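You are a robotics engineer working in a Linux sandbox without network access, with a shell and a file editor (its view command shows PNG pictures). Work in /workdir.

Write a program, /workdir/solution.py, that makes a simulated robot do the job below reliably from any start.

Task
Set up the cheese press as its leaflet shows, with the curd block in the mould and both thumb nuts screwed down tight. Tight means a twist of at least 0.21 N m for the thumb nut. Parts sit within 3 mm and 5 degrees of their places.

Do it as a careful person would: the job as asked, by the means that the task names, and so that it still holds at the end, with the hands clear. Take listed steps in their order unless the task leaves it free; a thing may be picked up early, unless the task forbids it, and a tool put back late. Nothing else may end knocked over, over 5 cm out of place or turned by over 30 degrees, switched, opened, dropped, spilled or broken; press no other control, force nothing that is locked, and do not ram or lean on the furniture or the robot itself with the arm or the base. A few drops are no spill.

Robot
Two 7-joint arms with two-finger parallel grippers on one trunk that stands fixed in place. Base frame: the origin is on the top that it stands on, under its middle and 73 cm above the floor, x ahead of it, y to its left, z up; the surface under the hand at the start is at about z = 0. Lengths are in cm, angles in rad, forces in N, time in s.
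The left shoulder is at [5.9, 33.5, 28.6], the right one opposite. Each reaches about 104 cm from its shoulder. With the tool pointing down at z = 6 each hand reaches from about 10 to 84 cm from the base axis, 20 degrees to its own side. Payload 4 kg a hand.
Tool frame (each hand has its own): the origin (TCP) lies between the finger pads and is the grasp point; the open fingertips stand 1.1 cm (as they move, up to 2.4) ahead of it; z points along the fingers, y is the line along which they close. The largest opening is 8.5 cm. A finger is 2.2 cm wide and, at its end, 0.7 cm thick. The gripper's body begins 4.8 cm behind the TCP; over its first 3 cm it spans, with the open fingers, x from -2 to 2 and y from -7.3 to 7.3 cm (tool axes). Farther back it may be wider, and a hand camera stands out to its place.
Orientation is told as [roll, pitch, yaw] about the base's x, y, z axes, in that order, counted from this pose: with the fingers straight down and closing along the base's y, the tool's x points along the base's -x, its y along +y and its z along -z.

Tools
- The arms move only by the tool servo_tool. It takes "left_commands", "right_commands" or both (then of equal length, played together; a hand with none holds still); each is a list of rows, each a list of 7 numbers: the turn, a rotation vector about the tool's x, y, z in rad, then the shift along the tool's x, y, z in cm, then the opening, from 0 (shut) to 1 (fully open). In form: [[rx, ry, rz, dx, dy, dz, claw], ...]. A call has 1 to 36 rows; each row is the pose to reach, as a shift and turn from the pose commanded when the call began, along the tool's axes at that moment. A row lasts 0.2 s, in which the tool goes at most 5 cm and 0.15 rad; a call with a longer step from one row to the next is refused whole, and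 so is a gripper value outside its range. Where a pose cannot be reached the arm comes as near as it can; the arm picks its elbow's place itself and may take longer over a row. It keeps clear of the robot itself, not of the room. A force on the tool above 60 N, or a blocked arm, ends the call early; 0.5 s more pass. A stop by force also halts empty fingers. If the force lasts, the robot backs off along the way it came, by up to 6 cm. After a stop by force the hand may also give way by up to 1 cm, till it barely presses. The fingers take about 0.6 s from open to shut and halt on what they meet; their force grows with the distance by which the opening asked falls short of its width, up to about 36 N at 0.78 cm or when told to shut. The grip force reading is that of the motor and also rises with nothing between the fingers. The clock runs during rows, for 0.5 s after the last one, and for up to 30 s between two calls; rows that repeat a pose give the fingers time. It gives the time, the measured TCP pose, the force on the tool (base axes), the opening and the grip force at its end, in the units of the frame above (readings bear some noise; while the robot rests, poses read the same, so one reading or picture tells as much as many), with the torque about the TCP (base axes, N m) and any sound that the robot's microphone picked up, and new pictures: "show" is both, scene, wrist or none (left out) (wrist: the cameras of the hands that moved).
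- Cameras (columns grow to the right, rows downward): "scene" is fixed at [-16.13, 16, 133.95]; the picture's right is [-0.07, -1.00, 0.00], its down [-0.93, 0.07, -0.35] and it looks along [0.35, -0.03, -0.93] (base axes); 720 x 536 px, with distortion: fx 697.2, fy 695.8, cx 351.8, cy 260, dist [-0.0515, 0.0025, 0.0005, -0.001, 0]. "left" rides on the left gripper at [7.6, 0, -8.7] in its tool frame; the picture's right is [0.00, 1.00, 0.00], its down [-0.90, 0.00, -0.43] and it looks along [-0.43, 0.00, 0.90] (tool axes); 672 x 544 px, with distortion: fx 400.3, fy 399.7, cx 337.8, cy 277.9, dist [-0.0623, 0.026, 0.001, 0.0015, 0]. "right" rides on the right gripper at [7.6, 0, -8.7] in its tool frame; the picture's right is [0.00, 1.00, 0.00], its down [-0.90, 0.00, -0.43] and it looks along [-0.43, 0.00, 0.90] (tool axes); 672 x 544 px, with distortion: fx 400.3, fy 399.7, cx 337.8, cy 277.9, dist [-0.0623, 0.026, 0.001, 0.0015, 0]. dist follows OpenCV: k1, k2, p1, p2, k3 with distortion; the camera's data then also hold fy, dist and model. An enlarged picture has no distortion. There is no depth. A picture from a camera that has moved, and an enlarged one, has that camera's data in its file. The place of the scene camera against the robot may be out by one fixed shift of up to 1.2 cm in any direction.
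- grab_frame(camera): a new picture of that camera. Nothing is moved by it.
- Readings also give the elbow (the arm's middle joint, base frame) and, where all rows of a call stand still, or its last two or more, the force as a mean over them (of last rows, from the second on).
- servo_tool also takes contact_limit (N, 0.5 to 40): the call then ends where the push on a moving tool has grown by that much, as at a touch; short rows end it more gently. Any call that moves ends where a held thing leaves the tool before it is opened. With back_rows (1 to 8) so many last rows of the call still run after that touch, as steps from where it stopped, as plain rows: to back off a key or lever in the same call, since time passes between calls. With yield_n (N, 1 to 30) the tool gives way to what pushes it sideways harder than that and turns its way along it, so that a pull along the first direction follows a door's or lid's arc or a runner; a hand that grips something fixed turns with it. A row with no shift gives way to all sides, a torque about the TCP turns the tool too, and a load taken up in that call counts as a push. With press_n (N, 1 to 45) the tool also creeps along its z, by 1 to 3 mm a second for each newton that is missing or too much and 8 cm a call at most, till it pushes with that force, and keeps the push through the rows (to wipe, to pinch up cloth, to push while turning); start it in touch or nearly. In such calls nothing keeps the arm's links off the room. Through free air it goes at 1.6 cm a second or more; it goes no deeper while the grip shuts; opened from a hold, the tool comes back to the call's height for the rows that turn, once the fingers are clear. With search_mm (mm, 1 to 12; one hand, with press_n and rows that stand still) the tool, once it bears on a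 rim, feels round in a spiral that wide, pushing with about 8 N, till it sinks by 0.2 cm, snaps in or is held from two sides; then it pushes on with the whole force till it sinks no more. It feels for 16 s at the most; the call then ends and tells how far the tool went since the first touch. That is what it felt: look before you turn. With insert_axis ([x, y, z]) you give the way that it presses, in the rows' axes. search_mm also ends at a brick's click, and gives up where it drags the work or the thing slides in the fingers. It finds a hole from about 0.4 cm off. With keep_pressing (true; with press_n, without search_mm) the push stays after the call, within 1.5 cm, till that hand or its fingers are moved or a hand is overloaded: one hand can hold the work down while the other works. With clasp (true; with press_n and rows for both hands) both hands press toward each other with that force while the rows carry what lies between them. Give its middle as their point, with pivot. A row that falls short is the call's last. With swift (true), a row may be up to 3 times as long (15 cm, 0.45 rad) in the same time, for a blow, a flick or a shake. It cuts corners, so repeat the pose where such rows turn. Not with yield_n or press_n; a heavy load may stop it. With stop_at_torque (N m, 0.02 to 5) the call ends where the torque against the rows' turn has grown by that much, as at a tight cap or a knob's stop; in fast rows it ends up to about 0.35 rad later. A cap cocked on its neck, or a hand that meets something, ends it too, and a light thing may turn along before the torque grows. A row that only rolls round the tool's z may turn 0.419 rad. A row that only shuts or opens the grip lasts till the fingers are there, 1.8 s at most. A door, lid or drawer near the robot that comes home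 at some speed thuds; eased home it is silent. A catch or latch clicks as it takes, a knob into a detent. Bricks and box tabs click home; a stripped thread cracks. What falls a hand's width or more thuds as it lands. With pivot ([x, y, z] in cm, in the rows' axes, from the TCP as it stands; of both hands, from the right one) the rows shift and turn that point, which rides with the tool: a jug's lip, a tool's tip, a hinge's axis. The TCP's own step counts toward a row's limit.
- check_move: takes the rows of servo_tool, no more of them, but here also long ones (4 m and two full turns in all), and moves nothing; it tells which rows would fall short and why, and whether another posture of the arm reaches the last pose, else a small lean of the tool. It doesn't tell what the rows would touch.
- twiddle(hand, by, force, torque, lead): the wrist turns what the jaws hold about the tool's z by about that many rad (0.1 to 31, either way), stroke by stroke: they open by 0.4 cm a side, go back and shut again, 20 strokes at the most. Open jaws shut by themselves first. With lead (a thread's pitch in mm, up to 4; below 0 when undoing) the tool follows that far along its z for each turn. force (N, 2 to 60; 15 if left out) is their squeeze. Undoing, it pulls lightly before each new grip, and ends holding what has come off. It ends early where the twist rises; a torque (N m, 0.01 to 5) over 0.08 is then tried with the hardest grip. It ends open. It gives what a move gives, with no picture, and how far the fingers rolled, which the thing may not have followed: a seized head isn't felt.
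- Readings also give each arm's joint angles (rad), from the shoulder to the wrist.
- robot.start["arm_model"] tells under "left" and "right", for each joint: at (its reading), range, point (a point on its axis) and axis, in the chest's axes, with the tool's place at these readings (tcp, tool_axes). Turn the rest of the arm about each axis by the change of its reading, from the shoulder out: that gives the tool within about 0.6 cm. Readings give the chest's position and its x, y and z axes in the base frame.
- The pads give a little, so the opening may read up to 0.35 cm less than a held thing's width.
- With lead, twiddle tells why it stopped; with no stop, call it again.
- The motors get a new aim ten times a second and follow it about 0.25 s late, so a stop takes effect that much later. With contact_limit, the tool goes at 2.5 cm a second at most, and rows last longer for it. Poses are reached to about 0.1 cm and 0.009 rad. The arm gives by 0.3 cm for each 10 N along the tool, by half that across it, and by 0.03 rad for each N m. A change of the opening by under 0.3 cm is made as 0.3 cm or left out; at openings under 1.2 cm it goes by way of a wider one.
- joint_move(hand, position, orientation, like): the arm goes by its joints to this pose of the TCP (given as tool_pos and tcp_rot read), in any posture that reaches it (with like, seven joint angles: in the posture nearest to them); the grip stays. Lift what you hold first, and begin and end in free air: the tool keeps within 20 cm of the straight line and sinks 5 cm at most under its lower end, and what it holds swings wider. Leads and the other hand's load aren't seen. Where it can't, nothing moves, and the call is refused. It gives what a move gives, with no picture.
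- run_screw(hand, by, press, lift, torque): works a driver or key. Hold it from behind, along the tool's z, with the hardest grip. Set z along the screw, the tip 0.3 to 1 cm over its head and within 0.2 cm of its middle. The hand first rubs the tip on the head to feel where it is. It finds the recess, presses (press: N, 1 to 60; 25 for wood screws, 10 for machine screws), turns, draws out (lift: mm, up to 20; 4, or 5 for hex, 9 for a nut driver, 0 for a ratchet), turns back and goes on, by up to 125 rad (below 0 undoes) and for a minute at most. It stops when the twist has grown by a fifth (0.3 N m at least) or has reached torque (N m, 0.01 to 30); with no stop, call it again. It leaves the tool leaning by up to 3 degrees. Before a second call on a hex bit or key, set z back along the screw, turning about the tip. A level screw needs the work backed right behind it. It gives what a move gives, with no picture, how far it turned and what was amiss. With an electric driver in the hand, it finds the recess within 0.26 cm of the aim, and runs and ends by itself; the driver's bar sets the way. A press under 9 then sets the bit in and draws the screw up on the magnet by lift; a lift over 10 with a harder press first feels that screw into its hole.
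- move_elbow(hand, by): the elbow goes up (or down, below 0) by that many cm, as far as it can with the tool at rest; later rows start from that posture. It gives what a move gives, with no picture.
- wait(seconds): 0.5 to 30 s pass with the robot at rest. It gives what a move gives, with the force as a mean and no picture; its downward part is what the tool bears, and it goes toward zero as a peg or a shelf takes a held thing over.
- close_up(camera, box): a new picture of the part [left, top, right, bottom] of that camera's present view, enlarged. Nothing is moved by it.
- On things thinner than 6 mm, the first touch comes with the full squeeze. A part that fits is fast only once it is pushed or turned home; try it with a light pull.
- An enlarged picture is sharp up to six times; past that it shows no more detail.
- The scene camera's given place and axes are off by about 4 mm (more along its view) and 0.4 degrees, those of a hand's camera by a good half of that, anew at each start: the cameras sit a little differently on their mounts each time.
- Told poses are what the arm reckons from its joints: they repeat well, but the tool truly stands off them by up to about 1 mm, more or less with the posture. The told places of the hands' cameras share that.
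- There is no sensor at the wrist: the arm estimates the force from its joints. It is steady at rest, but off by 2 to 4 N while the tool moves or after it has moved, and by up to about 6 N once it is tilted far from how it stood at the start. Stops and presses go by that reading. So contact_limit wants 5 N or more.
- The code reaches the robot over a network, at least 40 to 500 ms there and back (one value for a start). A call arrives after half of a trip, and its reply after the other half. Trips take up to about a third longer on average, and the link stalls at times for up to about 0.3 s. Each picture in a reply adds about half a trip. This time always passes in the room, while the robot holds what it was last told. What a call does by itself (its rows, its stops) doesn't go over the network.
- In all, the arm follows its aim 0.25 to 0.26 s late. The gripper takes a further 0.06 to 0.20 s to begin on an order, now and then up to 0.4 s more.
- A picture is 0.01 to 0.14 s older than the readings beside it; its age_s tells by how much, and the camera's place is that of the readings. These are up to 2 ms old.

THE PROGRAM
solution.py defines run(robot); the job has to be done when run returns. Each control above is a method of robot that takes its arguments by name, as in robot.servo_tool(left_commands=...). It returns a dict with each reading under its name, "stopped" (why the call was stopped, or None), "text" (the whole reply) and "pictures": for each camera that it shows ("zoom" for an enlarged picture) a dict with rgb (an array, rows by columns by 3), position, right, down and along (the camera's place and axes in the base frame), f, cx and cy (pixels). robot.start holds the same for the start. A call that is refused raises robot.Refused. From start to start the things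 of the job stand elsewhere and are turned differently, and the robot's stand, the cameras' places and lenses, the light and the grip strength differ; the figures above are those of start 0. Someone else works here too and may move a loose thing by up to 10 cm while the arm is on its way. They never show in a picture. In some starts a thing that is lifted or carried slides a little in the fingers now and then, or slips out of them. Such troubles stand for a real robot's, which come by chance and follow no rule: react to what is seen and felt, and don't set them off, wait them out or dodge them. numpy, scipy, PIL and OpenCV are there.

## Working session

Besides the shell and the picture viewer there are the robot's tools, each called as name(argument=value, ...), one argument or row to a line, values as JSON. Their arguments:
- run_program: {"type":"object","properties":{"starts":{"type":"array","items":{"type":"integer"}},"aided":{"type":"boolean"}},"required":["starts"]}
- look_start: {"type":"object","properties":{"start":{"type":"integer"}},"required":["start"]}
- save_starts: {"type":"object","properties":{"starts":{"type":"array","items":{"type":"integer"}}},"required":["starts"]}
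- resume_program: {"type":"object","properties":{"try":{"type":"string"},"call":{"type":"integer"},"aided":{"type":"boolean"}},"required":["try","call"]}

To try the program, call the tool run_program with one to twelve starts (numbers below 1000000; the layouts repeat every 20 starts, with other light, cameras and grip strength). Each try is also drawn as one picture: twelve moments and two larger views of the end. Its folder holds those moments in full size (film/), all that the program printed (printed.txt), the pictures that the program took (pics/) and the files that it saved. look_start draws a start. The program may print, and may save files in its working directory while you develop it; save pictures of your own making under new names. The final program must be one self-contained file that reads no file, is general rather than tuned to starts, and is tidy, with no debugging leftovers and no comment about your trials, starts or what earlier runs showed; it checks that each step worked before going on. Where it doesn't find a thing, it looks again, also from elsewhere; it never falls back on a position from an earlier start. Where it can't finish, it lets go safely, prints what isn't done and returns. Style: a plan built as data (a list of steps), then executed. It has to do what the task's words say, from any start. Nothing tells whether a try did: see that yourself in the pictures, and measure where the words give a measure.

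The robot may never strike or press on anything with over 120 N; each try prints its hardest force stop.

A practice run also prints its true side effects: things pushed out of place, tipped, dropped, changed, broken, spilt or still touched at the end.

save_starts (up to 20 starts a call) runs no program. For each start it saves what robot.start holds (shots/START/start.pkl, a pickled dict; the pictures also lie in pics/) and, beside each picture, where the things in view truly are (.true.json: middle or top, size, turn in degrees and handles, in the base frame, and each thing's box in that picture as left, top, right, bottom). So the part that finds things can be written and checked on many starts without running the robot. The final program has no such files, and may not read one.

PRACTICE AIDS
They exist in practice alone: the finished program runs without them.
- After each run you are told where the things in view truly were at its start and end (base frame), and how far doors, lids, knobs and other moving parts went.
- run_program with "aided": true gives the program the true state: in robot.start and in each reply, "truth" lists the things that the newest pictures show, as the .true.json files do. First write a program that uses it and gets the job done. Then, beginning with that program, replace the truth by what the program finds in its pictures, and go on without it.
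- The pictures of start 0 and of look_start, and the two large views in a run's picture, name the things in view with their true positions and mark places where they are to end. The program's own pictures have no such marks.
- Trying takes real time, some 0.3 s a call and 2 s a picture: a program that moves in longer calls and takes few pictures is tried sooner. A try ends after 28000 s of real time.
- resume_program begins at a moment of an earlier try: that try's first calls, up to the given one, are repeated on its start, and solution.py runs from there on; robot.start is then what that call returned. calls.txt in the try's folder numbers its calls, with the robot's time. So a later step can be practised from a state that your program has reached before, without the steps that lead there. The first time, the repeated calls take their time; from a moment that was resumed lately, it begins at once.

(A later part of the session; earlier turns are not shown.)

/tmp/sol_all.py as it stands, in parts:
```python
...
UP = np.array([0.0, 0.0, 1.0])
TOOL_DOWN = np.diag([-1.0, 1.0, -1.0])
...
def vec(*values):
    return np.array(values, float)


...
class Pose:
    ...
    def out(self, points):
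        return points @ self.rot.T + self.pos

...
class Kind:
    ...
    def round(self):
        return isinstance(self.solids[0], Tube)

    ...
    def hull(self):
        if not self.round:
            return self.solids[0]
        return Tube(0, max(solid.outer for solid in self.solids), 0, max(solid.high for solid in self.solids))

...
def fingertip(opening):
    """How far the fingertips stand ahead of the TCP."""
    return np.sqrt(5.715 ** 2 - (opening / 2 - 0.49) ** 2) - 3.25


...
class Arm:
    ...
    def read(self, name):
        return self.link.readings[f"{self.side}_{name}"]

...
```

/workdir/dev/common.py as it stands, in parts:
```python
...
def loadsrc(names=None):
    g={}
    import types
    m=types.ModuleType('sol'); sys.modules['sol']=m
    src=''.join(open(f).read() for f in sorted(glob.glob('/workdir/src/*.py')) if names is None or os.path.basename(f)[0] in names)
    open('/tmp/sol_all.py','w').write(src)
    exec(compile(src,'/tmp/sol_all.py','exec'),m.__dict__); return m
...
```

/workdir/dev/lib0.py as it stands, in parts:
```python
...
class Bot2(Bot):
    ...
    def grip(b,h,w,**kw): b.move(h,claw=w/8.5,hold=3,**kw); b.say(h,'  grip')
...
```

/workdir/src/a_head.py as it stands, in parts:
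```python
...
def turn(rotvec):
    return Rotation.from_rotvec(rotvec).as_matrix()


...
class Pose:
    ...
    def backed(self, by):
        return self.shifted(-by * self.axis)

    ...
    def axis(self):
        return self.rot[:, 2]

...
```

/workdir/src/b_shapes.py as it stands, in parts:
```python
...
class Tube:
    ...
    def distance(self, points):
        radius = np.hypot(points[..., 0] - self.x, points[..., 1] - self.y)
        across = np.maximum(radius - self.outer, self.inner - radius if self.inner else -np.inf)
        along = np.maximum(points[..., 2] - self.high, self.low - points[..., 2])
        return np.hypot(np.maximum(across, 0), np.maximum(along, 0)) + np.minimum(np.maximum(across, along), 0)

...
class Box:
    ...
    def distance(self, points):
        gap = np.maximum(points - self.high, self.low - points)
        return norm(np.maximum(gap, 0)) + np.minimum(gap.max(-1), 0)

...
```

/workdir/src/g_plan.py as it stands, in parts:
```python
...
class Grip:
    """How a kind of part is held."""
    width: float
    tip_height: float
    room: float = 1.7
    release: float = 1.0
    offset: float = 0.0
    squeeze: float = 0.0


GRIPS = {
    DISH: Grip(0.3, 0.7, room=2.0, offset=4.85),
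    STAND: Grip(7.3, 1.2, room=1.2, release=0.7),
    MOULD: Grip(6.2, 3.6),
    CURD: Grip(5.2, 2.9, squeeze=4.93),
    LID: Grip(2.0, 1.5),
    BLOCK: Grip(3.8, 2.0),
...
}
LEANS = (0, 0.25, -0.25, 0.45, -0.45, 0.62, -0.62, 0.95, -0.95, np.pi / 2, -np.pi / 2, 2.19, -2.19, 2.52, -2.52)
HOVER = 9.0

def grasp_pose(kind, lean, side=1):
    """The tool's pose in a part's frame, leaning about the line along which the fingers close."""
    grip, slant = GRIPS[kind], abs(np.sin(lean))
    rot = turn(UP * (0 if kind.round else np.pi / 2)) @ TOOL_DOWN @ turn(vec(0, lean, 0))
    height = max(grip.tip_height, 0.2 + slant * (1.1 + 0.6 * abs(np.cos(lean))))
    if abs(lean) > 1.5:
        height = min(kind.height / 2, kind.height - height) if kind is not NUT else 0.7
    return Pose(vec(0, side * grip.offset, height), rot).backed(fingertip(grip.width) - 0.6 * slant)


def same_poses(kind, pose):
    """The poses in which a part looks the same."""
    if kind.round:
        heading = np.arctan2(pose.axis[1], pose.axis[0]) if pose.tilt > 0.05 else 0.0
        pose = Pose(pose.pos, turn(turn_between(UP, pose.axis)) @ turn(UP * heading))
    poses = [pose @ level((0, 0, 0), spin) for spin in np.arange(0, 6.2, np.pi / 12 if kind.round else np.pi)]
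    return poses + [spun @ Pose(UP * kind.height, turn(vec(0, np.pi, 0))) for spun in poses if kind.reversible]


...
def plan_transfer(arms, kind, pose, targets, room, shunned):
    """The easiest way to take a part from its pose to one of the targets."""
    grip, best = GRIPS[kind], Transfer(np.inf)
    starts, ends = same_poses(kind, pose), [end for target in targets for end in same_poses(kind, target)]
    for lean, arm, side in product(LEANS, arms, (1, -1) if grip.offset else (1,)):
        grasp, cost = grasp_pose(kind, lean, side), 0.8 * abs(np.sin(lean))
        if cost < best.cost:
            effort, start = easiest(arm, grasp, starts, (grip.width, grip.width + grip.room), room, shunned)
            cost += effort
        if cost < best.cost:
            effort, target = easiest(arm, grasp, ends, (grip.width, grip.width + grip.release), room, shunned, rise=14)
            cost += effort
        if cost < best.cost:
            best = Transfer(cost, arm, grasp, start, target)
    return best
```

```bash
cd /workdir && python - <<'E'
import re
p='src/g_plan.py'; s=open(p).read()
s=s.replace('''    """How a kind of part is held."""
    width: float
    tip_height: float
    room: float = 1.7
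''','''    """How a kind of part is held: the fingertips stand at tip_height on it and stay above its ledge.

    room and release are added to the opening for taking and letting go; offset is from the part's axis.
    """
    width: float
    tip_height: float
    ledge: float = 0.0
    room: float = 1.7
''')
s=s.replace("DISH: Grip(0.3, 0.7, room=2.0, offset=4.85),","DISH: Grip(0.3, 0.7, ledge=0.4, room=2.0, offset=4.85),")
s=s.replace("STAND: Grip(7.3, 1.2, room=1.2, release=0.7),","STAND: Grip(7.3, 1.3, ledge=1.1, room=1.2, release=0.7),")
s=s.replace("CURD: Grip(5.2, 2.9, squeeze=4.93),","CURD: Grip(5.2, 2.9, squeeze=4.95),")
s=s.replace("LID: Grip(2.0, 1.5),","LID: Grip(2.0, 1.5, ledge=0.65),")
s=s.replace("height = max(grip.tip_height, 0.2 + slant","height = max(grip.tip_height, grip.ledge + 0.2 + slant")
s=s.replace('''def same_poses(kind, pose):
    """The poses in which a part looks the same."""''','''def same_poses(kind, pose, either_way_up=False):
    """The poses in which a part looks the same."""''')
s=s.replace("for spun in poses if kind.reversible]","for spun in poses if either_way_up]")
s=s.replace("starts, ends = same_poses(kind, pose), [end for target in targets for end in same_poses(kind, target)]",
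"starts, ends = same_poses(kind, pose, kind.reversible), [end for target in targets for end in same_poses(kind, target)]")
s=s.replace('''        grasp, cost = grasp_pose(kind, lean, side), 0.8 * abs(np.sin(lean))
        if cost < best.cost:
''','''        grasp, cost = grasp_pose(kind, lean, side), 0.8 * abs(np.sin(lean))
        if cost < best.cost and kind.hull.distance(grasp.out(UP * fingertip(grip.width)) * (1, 0, 1)) < -0.25:
''')
s=s.replace('''        if cost < best.cost and kind.hull''','''        if kind.hull''').replace("* (1, 0, 1)) < -0.25:\n","* (1, 0, 1)) > -0.2:\n            continue\n        if cost < best.cost:\n")
open(p,'w').write(s)
E
sed -n '/^def plan_transfer/,$p' src/g_plan.py
cat > /tmp/t.py <<'E'
import sys; sys.path.insert(0,'/workdir/dev')
from common import *
S=loadsrc('abcdefg')
for k,g in S.GRIPS.items():
    print(k.name,[(round(l,2),round(float(k.hull.distance(S.grasp_pose(k,l).out(S.UP*S.fingertip(g.width))*(1,0,1))),2)) for l in S.LEANS if l>=0])
E
python /tmp/t.py
```

```text
def plan_transfer(arms, kind, pose, targets, room, shunned):
    """The easiest way to take a part from its pose to one of the targets."""
    grip, best = GRIPS[kind], Transfer(np.inf)
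    starts, ends = same_poses(kind, pose, kind.reversible), [end for target in targets for end in same_poses(kind, target)]
    for lean, arm, side in product(LEANS, arms, (1, -1) if grip.offset else (1,)):
        grasp, cost = grasp_pose(kind, lean, side), 0.8 * abs(np.sin(lean))
        if kind.hull.distance(grasp.out(UP * fingertip(grip.width)) * (1, 0, 1)) > -0.2:
            continue
        if cost < best.cost:
            effort, start = easiest(arm, grasp, starts, (grip.width, grip.width + grip.room), room, shunned)
            cost += effort
        if cost < best.cost:
            effort, target = easiest(arm, grasp, ends, (grip.width, grip.width + grip.release), room, shunned, rise=14)
            cost += effort
        if cost < best.cost:
            best = Transfer(cost, arm, grasp, start, target)
    return best
whey dish [(0, -0.7), (0.25, -0.87), (0.45, -0.71), (0.62, -0.55), (0.95, -0.3), (1.57, -0.09), (2.19, -0.29), (2.52, -0.55)]
draining stand [(0, -1.09), (0.25, -0.82), (0.45, -0.61), (0.62, -0.45), (0.95, -0.2), (1.57, 0.01), (2.19, -0.19), (2.52, -0.45)]
mould [(0, -1.98), (0.25, -2.12), (0.45, -2.21), (0.62, -2.26), (0.95, -2.26), (1.57, -1.98), (2.19, -2.26), (2.52, -2.26)]
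curd block [(0, -1.1), (0.25, -1.24), (0.45, -1.33), (0.62, -1.38), (0.95, -1.38), (1.57, -1.1), (2.19, -1.38), (2.52, -1.38)]
lid [(0, -1.28), (0.25, -1.36), (0.45, -1.33), (0.62, -1.29), (0.95, -1.04), (1.57, -0.83), (2.19, -1.03), (2.52, -1.29)]
pressing block [(0, -1.9), (0.25, -1.86), (0.45, -1.77), (0.62, -1.7), (0.95, -1.5), (1.57, -1.3), (2.19, -1.5), (2.52, -1.7)]
cross bar [(0, -0.25), (0.25, -0.47), (0.45, -0.68), (0.62, -0.75), (0.95, -0.5), (1.57, -0.29), (2.19, -0.49), (2.52, -0.75)]
collar [(0, -0.2), (0.25, -0.47), (0.45, -0.5), (0.62, -0.34), (0.95, -0.09), (1.57, 0.12), (2.19, -0.08), (2.52, -0.34)]
thumb nut [(0, -0.4), (0.25, -0.47), (0.45, -0.68), (0.62, -0.65), (0.95, -0.4), (1.57, -0.7), (2.19, -0.51), (2.52, -0.51)]
```

```bash
cd /workdir && python - <<'E'
import re
p='src/g_plan.py'; s=open(p).read()
a=s.index('def grasp_pose'); b=s.index('def same_poses')
s=s[:a]+'''def grasp_pose(kind, lean, side=1):
    """The tool's pose in a part's frame, leaning about the line along which the fingers close."""
    grip = GRIPS[kind]
    rot = turn(UP * (0 if kind.round else np.pi / 2)) @ TOOL_DOWN @ turn(vec(0, lean, 0))
    if abs(np.cos(lean)) < 0.1:
        return Pose(UP * kind.height / 2, rot).backed(fingertip(grip.width) - 0.6)
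    to_corner = np.clip(1.4 * rot[2, 0], -0.7, 0.7) * np.sign(rot[2, 2])
    height = max(grip.tip_height, grip.ledge + 0.2 + (1.12 - abs(to_corner)) * abs(rot[2, 0]))
    touch = vec(0, side * grip.offset, height if abs(lean) < np.pi / 2 else kind.height - height)
    return Pose(touch - rot @ vec(to_corner, 0, fingertip(grip.width)), rot)


'''+s[b:]
s=s.replace('''        if kind.hull.distance(grasp.out(UP * fingertip(grip.width)) * (1, 0, 1)) > -0.2:
            continue
''','')
s=s.replace("LEANS = (0, 0.25, -0.25, 0.45, -0.45, 0.62, -0.62, 0.95, -0.95, np.pi / 2, -np.pi / 2, 2.19, -2.19, 2.52, -2.52)",
"LEANS = (0, 0.25, -0.25, 0.45, -0.45, 0.62, -0.62)\nTIPPING_LEANS = (0.95, -0.95, 1.57, -1.57, 2.19, -2.19, 2.52, -2.52)")
s=s.replace("product(LEANS, arms, (1, -1) if grip.offset else (1,))","product(LEANS + TIPPING_LEANS * kind.rolls, arms, (1, -1) if grip.offset else (1,))")
open(p,'w').write(s)
E
cat > /tmp/t.py <<'E'
import sys; sys.path.insert(0,'/workdir/dev')
from common import *
S=loadsrc('abcdefg')
for k,g in S.GRIPS.items():
    o=[]
    for l in (0,.25,-.45,.62,.95,2.19,2.52):
        G=S.grasp_pose(k,l); c=G.out(np.array([[-1.12,0,S.fingertip(g.width)],[1.12,0,S.fingertip(g.width)]]))
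        o.append(np.round(sorted(c[:,2]),2).tolist())
    print(k.name,o)
E
python /tmp/t.py; (OMP_NUM_THREADS=1 python dev/t_plan.py 0 2 > /tmp/p0 & OMP_NUM_THREADS=1 python dev/t_plan.py 1 2 > /tmp/p1; wait); cat /tmp/p0 /tmp/p1 | sort -n
```

```text
whey dish [[0.7, 0.7], [0.6, 1.15], [0.6, 1.57], [0.6, 1.9], [0.6, 2.42], [-0.63, 1.19], [-0.11, 1.19]]
draining stand [[1.3, 1.3], [1.3, 1.85], [1.3, 2.27], [1.3, 2.6], [1.3, 3.12], [-0.73, 1.09], [-0.21, 1.09]]
mould [[3.6, 3.6], [3.41, 3.96], [3.38, 4.35], [3.36, 4.66], [3.26, 5.08], [0.5, 2.32], [0.92, 2.22]]
curd block [[2.9, 2.9], [2.71, 3.26], [2.68, 3.65], [2.66, 3.96], [2.56, 4.38], [-0.38, 1.44], [0.04, 1.34]]
lid [[1.5, 1.5], [1.31, 1.86], [1.28, 2.25], [1.26, 2.56], [1.16, 2.98], [-0.2, 1.62], [0.22, 1.52]]
pressing block [[2.0, 2.0], [1.81, 2.36], [1.78, 2.75], [1.76, 3.06], [1.66, 3.48], [0.52, 2.34], [0.94, 2.24]]
cross bar [[0.25, 0.25], [0.2, 0.75], [0.2, 1.17], [0.2, 1.5], [0.2, 2.02], [-0.43, 1.39], [0.09, 1.39]]
collar [[0.2, 0.2], [0.2, 0.75], [0.2, 1.17], [0.2, 1.5], [0.2, 2.02], [-0.84, 0.98], [-0.32, 0.98]]
thumb nut [[0.4, 0.4], [0.21, 0.76], [0.2, 1.17], [0.2, 1.5], [0.2, 2.02], [-0.53, 1.29], [-0.01, 1.29]]
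0: dis l1.0 135>90; sta r2.4 -105>-135; mou l0.4 135>135; cur l1.6 120>135; lid l1.6 120>135; block NONE; bar r1.6 -90>-90; col l3.3 135>90 L14; col l2.8 120>90; nut l1.4 15>135; nut l1.5 0>165; 15
1: dis l1.4 -75>-90; sta l3.9 -150>120 L14; mou l0.4 150>135; cur l1.6 135>135; lid l1.7 135>135; blo l0.4 105>135; bar l2.2 90>90 L26; col r3.3 -105>-90 L14; col l3.2 60>180 L14; nut r1.9 -15>-120 L14; nut l2.4 0>180 L14; 15
2: dis l1.1 120>90; sta r2.6 -105>-135; mou r0.4 -135>-120; cur r1.5 -105>-120; lid r1.6 -60>-120; blo l0.5 120>135; bar r1.6 -90>-90; col r3.4 180>0 L14; col l2.9 120>90; nut l1.2 105>135; nut l1.2 90>165; 15
3: dis l1.1 90>90; sta r3.7 -105>-60 L14; mou r0.4 -135>-120; cur l1.6 120>135; lid r1.6 -135>-120; blo r0.4 -165>-120; bar r1.6 -90>-90; col r3.2 -105>-90; col l3.1 90>90; nut l1.1 105>135; nut l1.2 60>165; 14
4: dis r1.3 -30>-90; sta r3.2 -105>-135; mou r0.4 -135>-120; cur l1.6 120>135; lid l1.6 120>135; blo l0.5 105>135; bar r1.4 -90>-90; col l2.9 105>90; col l2.9 105>90; nut l1.3 -15>105; nut l2.5 -180>90 L26; 16
5: dis l1.3 90>90; sta r2.2 -105>-135; mou r0.4 -135>-120; cur l1.6 120>135; lid l1.6 120>135; block NONE; bar r1.4 -90>-90; col l2.9 105>90; col l2.8 105>90; nut l1.2 30>105; nut l1.8 0>150 L14; 16
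6: dis l1.1 165>90; sta l3.4 -120>135; mou l0.5 135>135; cur l1.7 135>135; lid l1.8 135>135; blo l0.5 135>135; bar l2.2 90>90 L26; col r3.2 -30>-90 L14; col l3.3 135>180 L14; nut r1.9 -15>-120 L14; nut l2.0 45>180 L14; 15
7: dis l1.0 120>90; sta r3.2 -105>-135; mou l0.4 135>135; cur l1.6 120>135; lid l1.5 120>135; block NONE; bar r1.5 -90>-90; col l2.8 120>90; col l2.8 135>90; nut l1.1 105>135; nut l1.1 15>150; 16
8: dis l1.0 105>90; sta r3.7 -105>-60 L14; mou l0.4 135>135; cur r1.6 -105>-120; lid l1.6 120>135; blo l0.4 105>135; bar r1.6 -90>-90; col r2.9 15>-90; col l2.8 120>90; nut l1.5 105>135; nut l1.1 105>165; 16
9: dis l1.1 120>90; sta l3.6 -120>120 L14; mou l0.5 150>135; cur l1.7 135>135; lid l1.7 135>135; blo l0.5 120>135; bar l2.2 90>90 L26; col r3.2 -30>-90 L14; col l3.3 135>180 L14; nut r1.9 -15>-120 L14; nut l1.2 105>180; 14
10: dis l1.1 120>90; sta l4.0 -135>120 L14; mou l0.5 150>135; cur l1.7 135>135; lid l1.8 135>135; blo l0.5 120>135; bar l2.2 90>90 L26; col r3.2 -90>0 L14; col l3.3 60>180 L14; nut r1.9 -30>15 L14; nut l1.2 105>180; 14
11: dis r1.5 -30>-90; sta r3.0 -105>-135; mou l0.4 135>135; cur r2.3 -60>-120; lid l1.6 30>135; blo l0.4 120>135; bar r1.4 -90>-90; col r3.6 -165>0 L26; col l2.8 105>90; nut l1.3 105>135; nut l1.2 0>150; 16
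12: dis l1.1 90>90; sta l3.6 -165>120 L14; mou r0.4 -135>-120; cur r1.6 -105>-120; lid r1.6 -135>-120; blo l0.5 105>135; bar r1.6 -90>-90; col r2.8 -15>-90; col l2.8 120>90; nut l1.2 105>135; nut l1.2 75>165; 16
13: dis l1.1 165>90; sta l3.4 -135>135; mou l0.5 150>135; cur l1.7 135>135; lid l1.7 135>135; blo l0.5 120>135; bar l2.3 90>90 L26; col r3.3 -30>-90 L14; col l3.3 60>180 L14; nut r2.0 -15>-120 L14; nut l1.2 120>180; 14
14: dis r1.5 -30>-90; sta r2.0 -105>-135; mou l0.4 120>135; cur l1.6 120>135; lid l1.5 120>135; blo l0.4 120>135; bar r1.4 -90>-90; col l3.6 150>0 L26; col l2.9 0>90; nut l1.1 105>105; nut l1.1 90>150; 15
15: dis l1.0 90>90; sta l3.6 -165>120 L14; mou l0.4 135>135; cur r1.9 -45>-120; lid l1.6 120>135; blo r0.5 -105>-120; bar r1.6 -90>-90; col l3.1 105>90; col l3.2 90>90; nut l1.2 105>135; nut l1.7 0>165; 15
16: dis l1.1 135>90; sta l3.5 -120>120 L14; mou l0.5 150>135; cur l1.7 135>135; lid l1.8 135>135; blo l0.5 120>135; bar l2.2 90>90 L26; col r3.3 15>0 L14; col l3.3 165>180 L14; nut l1.5 120>150; nut r3.4 -90>15 L54; 14
17: dis l1.1 135>90; sta l3.6 -150>120 L14; mou l0.5 150>135; cur l1.7 135>135; lid l1.8 135>135; blo l0.5 120>135; bar l2.2 90>90 L26; col r3.3 -45>0 L14; col l3.3 135>180 L14; nut r1.9 -15>-120 L14; nut l1.2 105>180; 15
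18: dis l1.1 165>90; sta l3.6 -120>120 L14; mou l0.5 135>135; cur r2.0 -150>-120; lid l1.7 135>135; blo l0.5 105>135; bar l2.2 90>90 L14; col r2.9 -105>-90; col l3.0 135>180; nut l1.6 120>150; nut l1.3 30>165; 16
19: dis l1.0 75>90; sta r1.9 -105>-135; mou l0.3 135>135; cur r1.6 -165>-135; lid l1.5 120>135; blo l0.4 120>135; bar r1.5 -90>-90; col l2.8 105>90; col l2.8 105>90; nut l1.1 90>105; nut l1.2 165>150; 15
```

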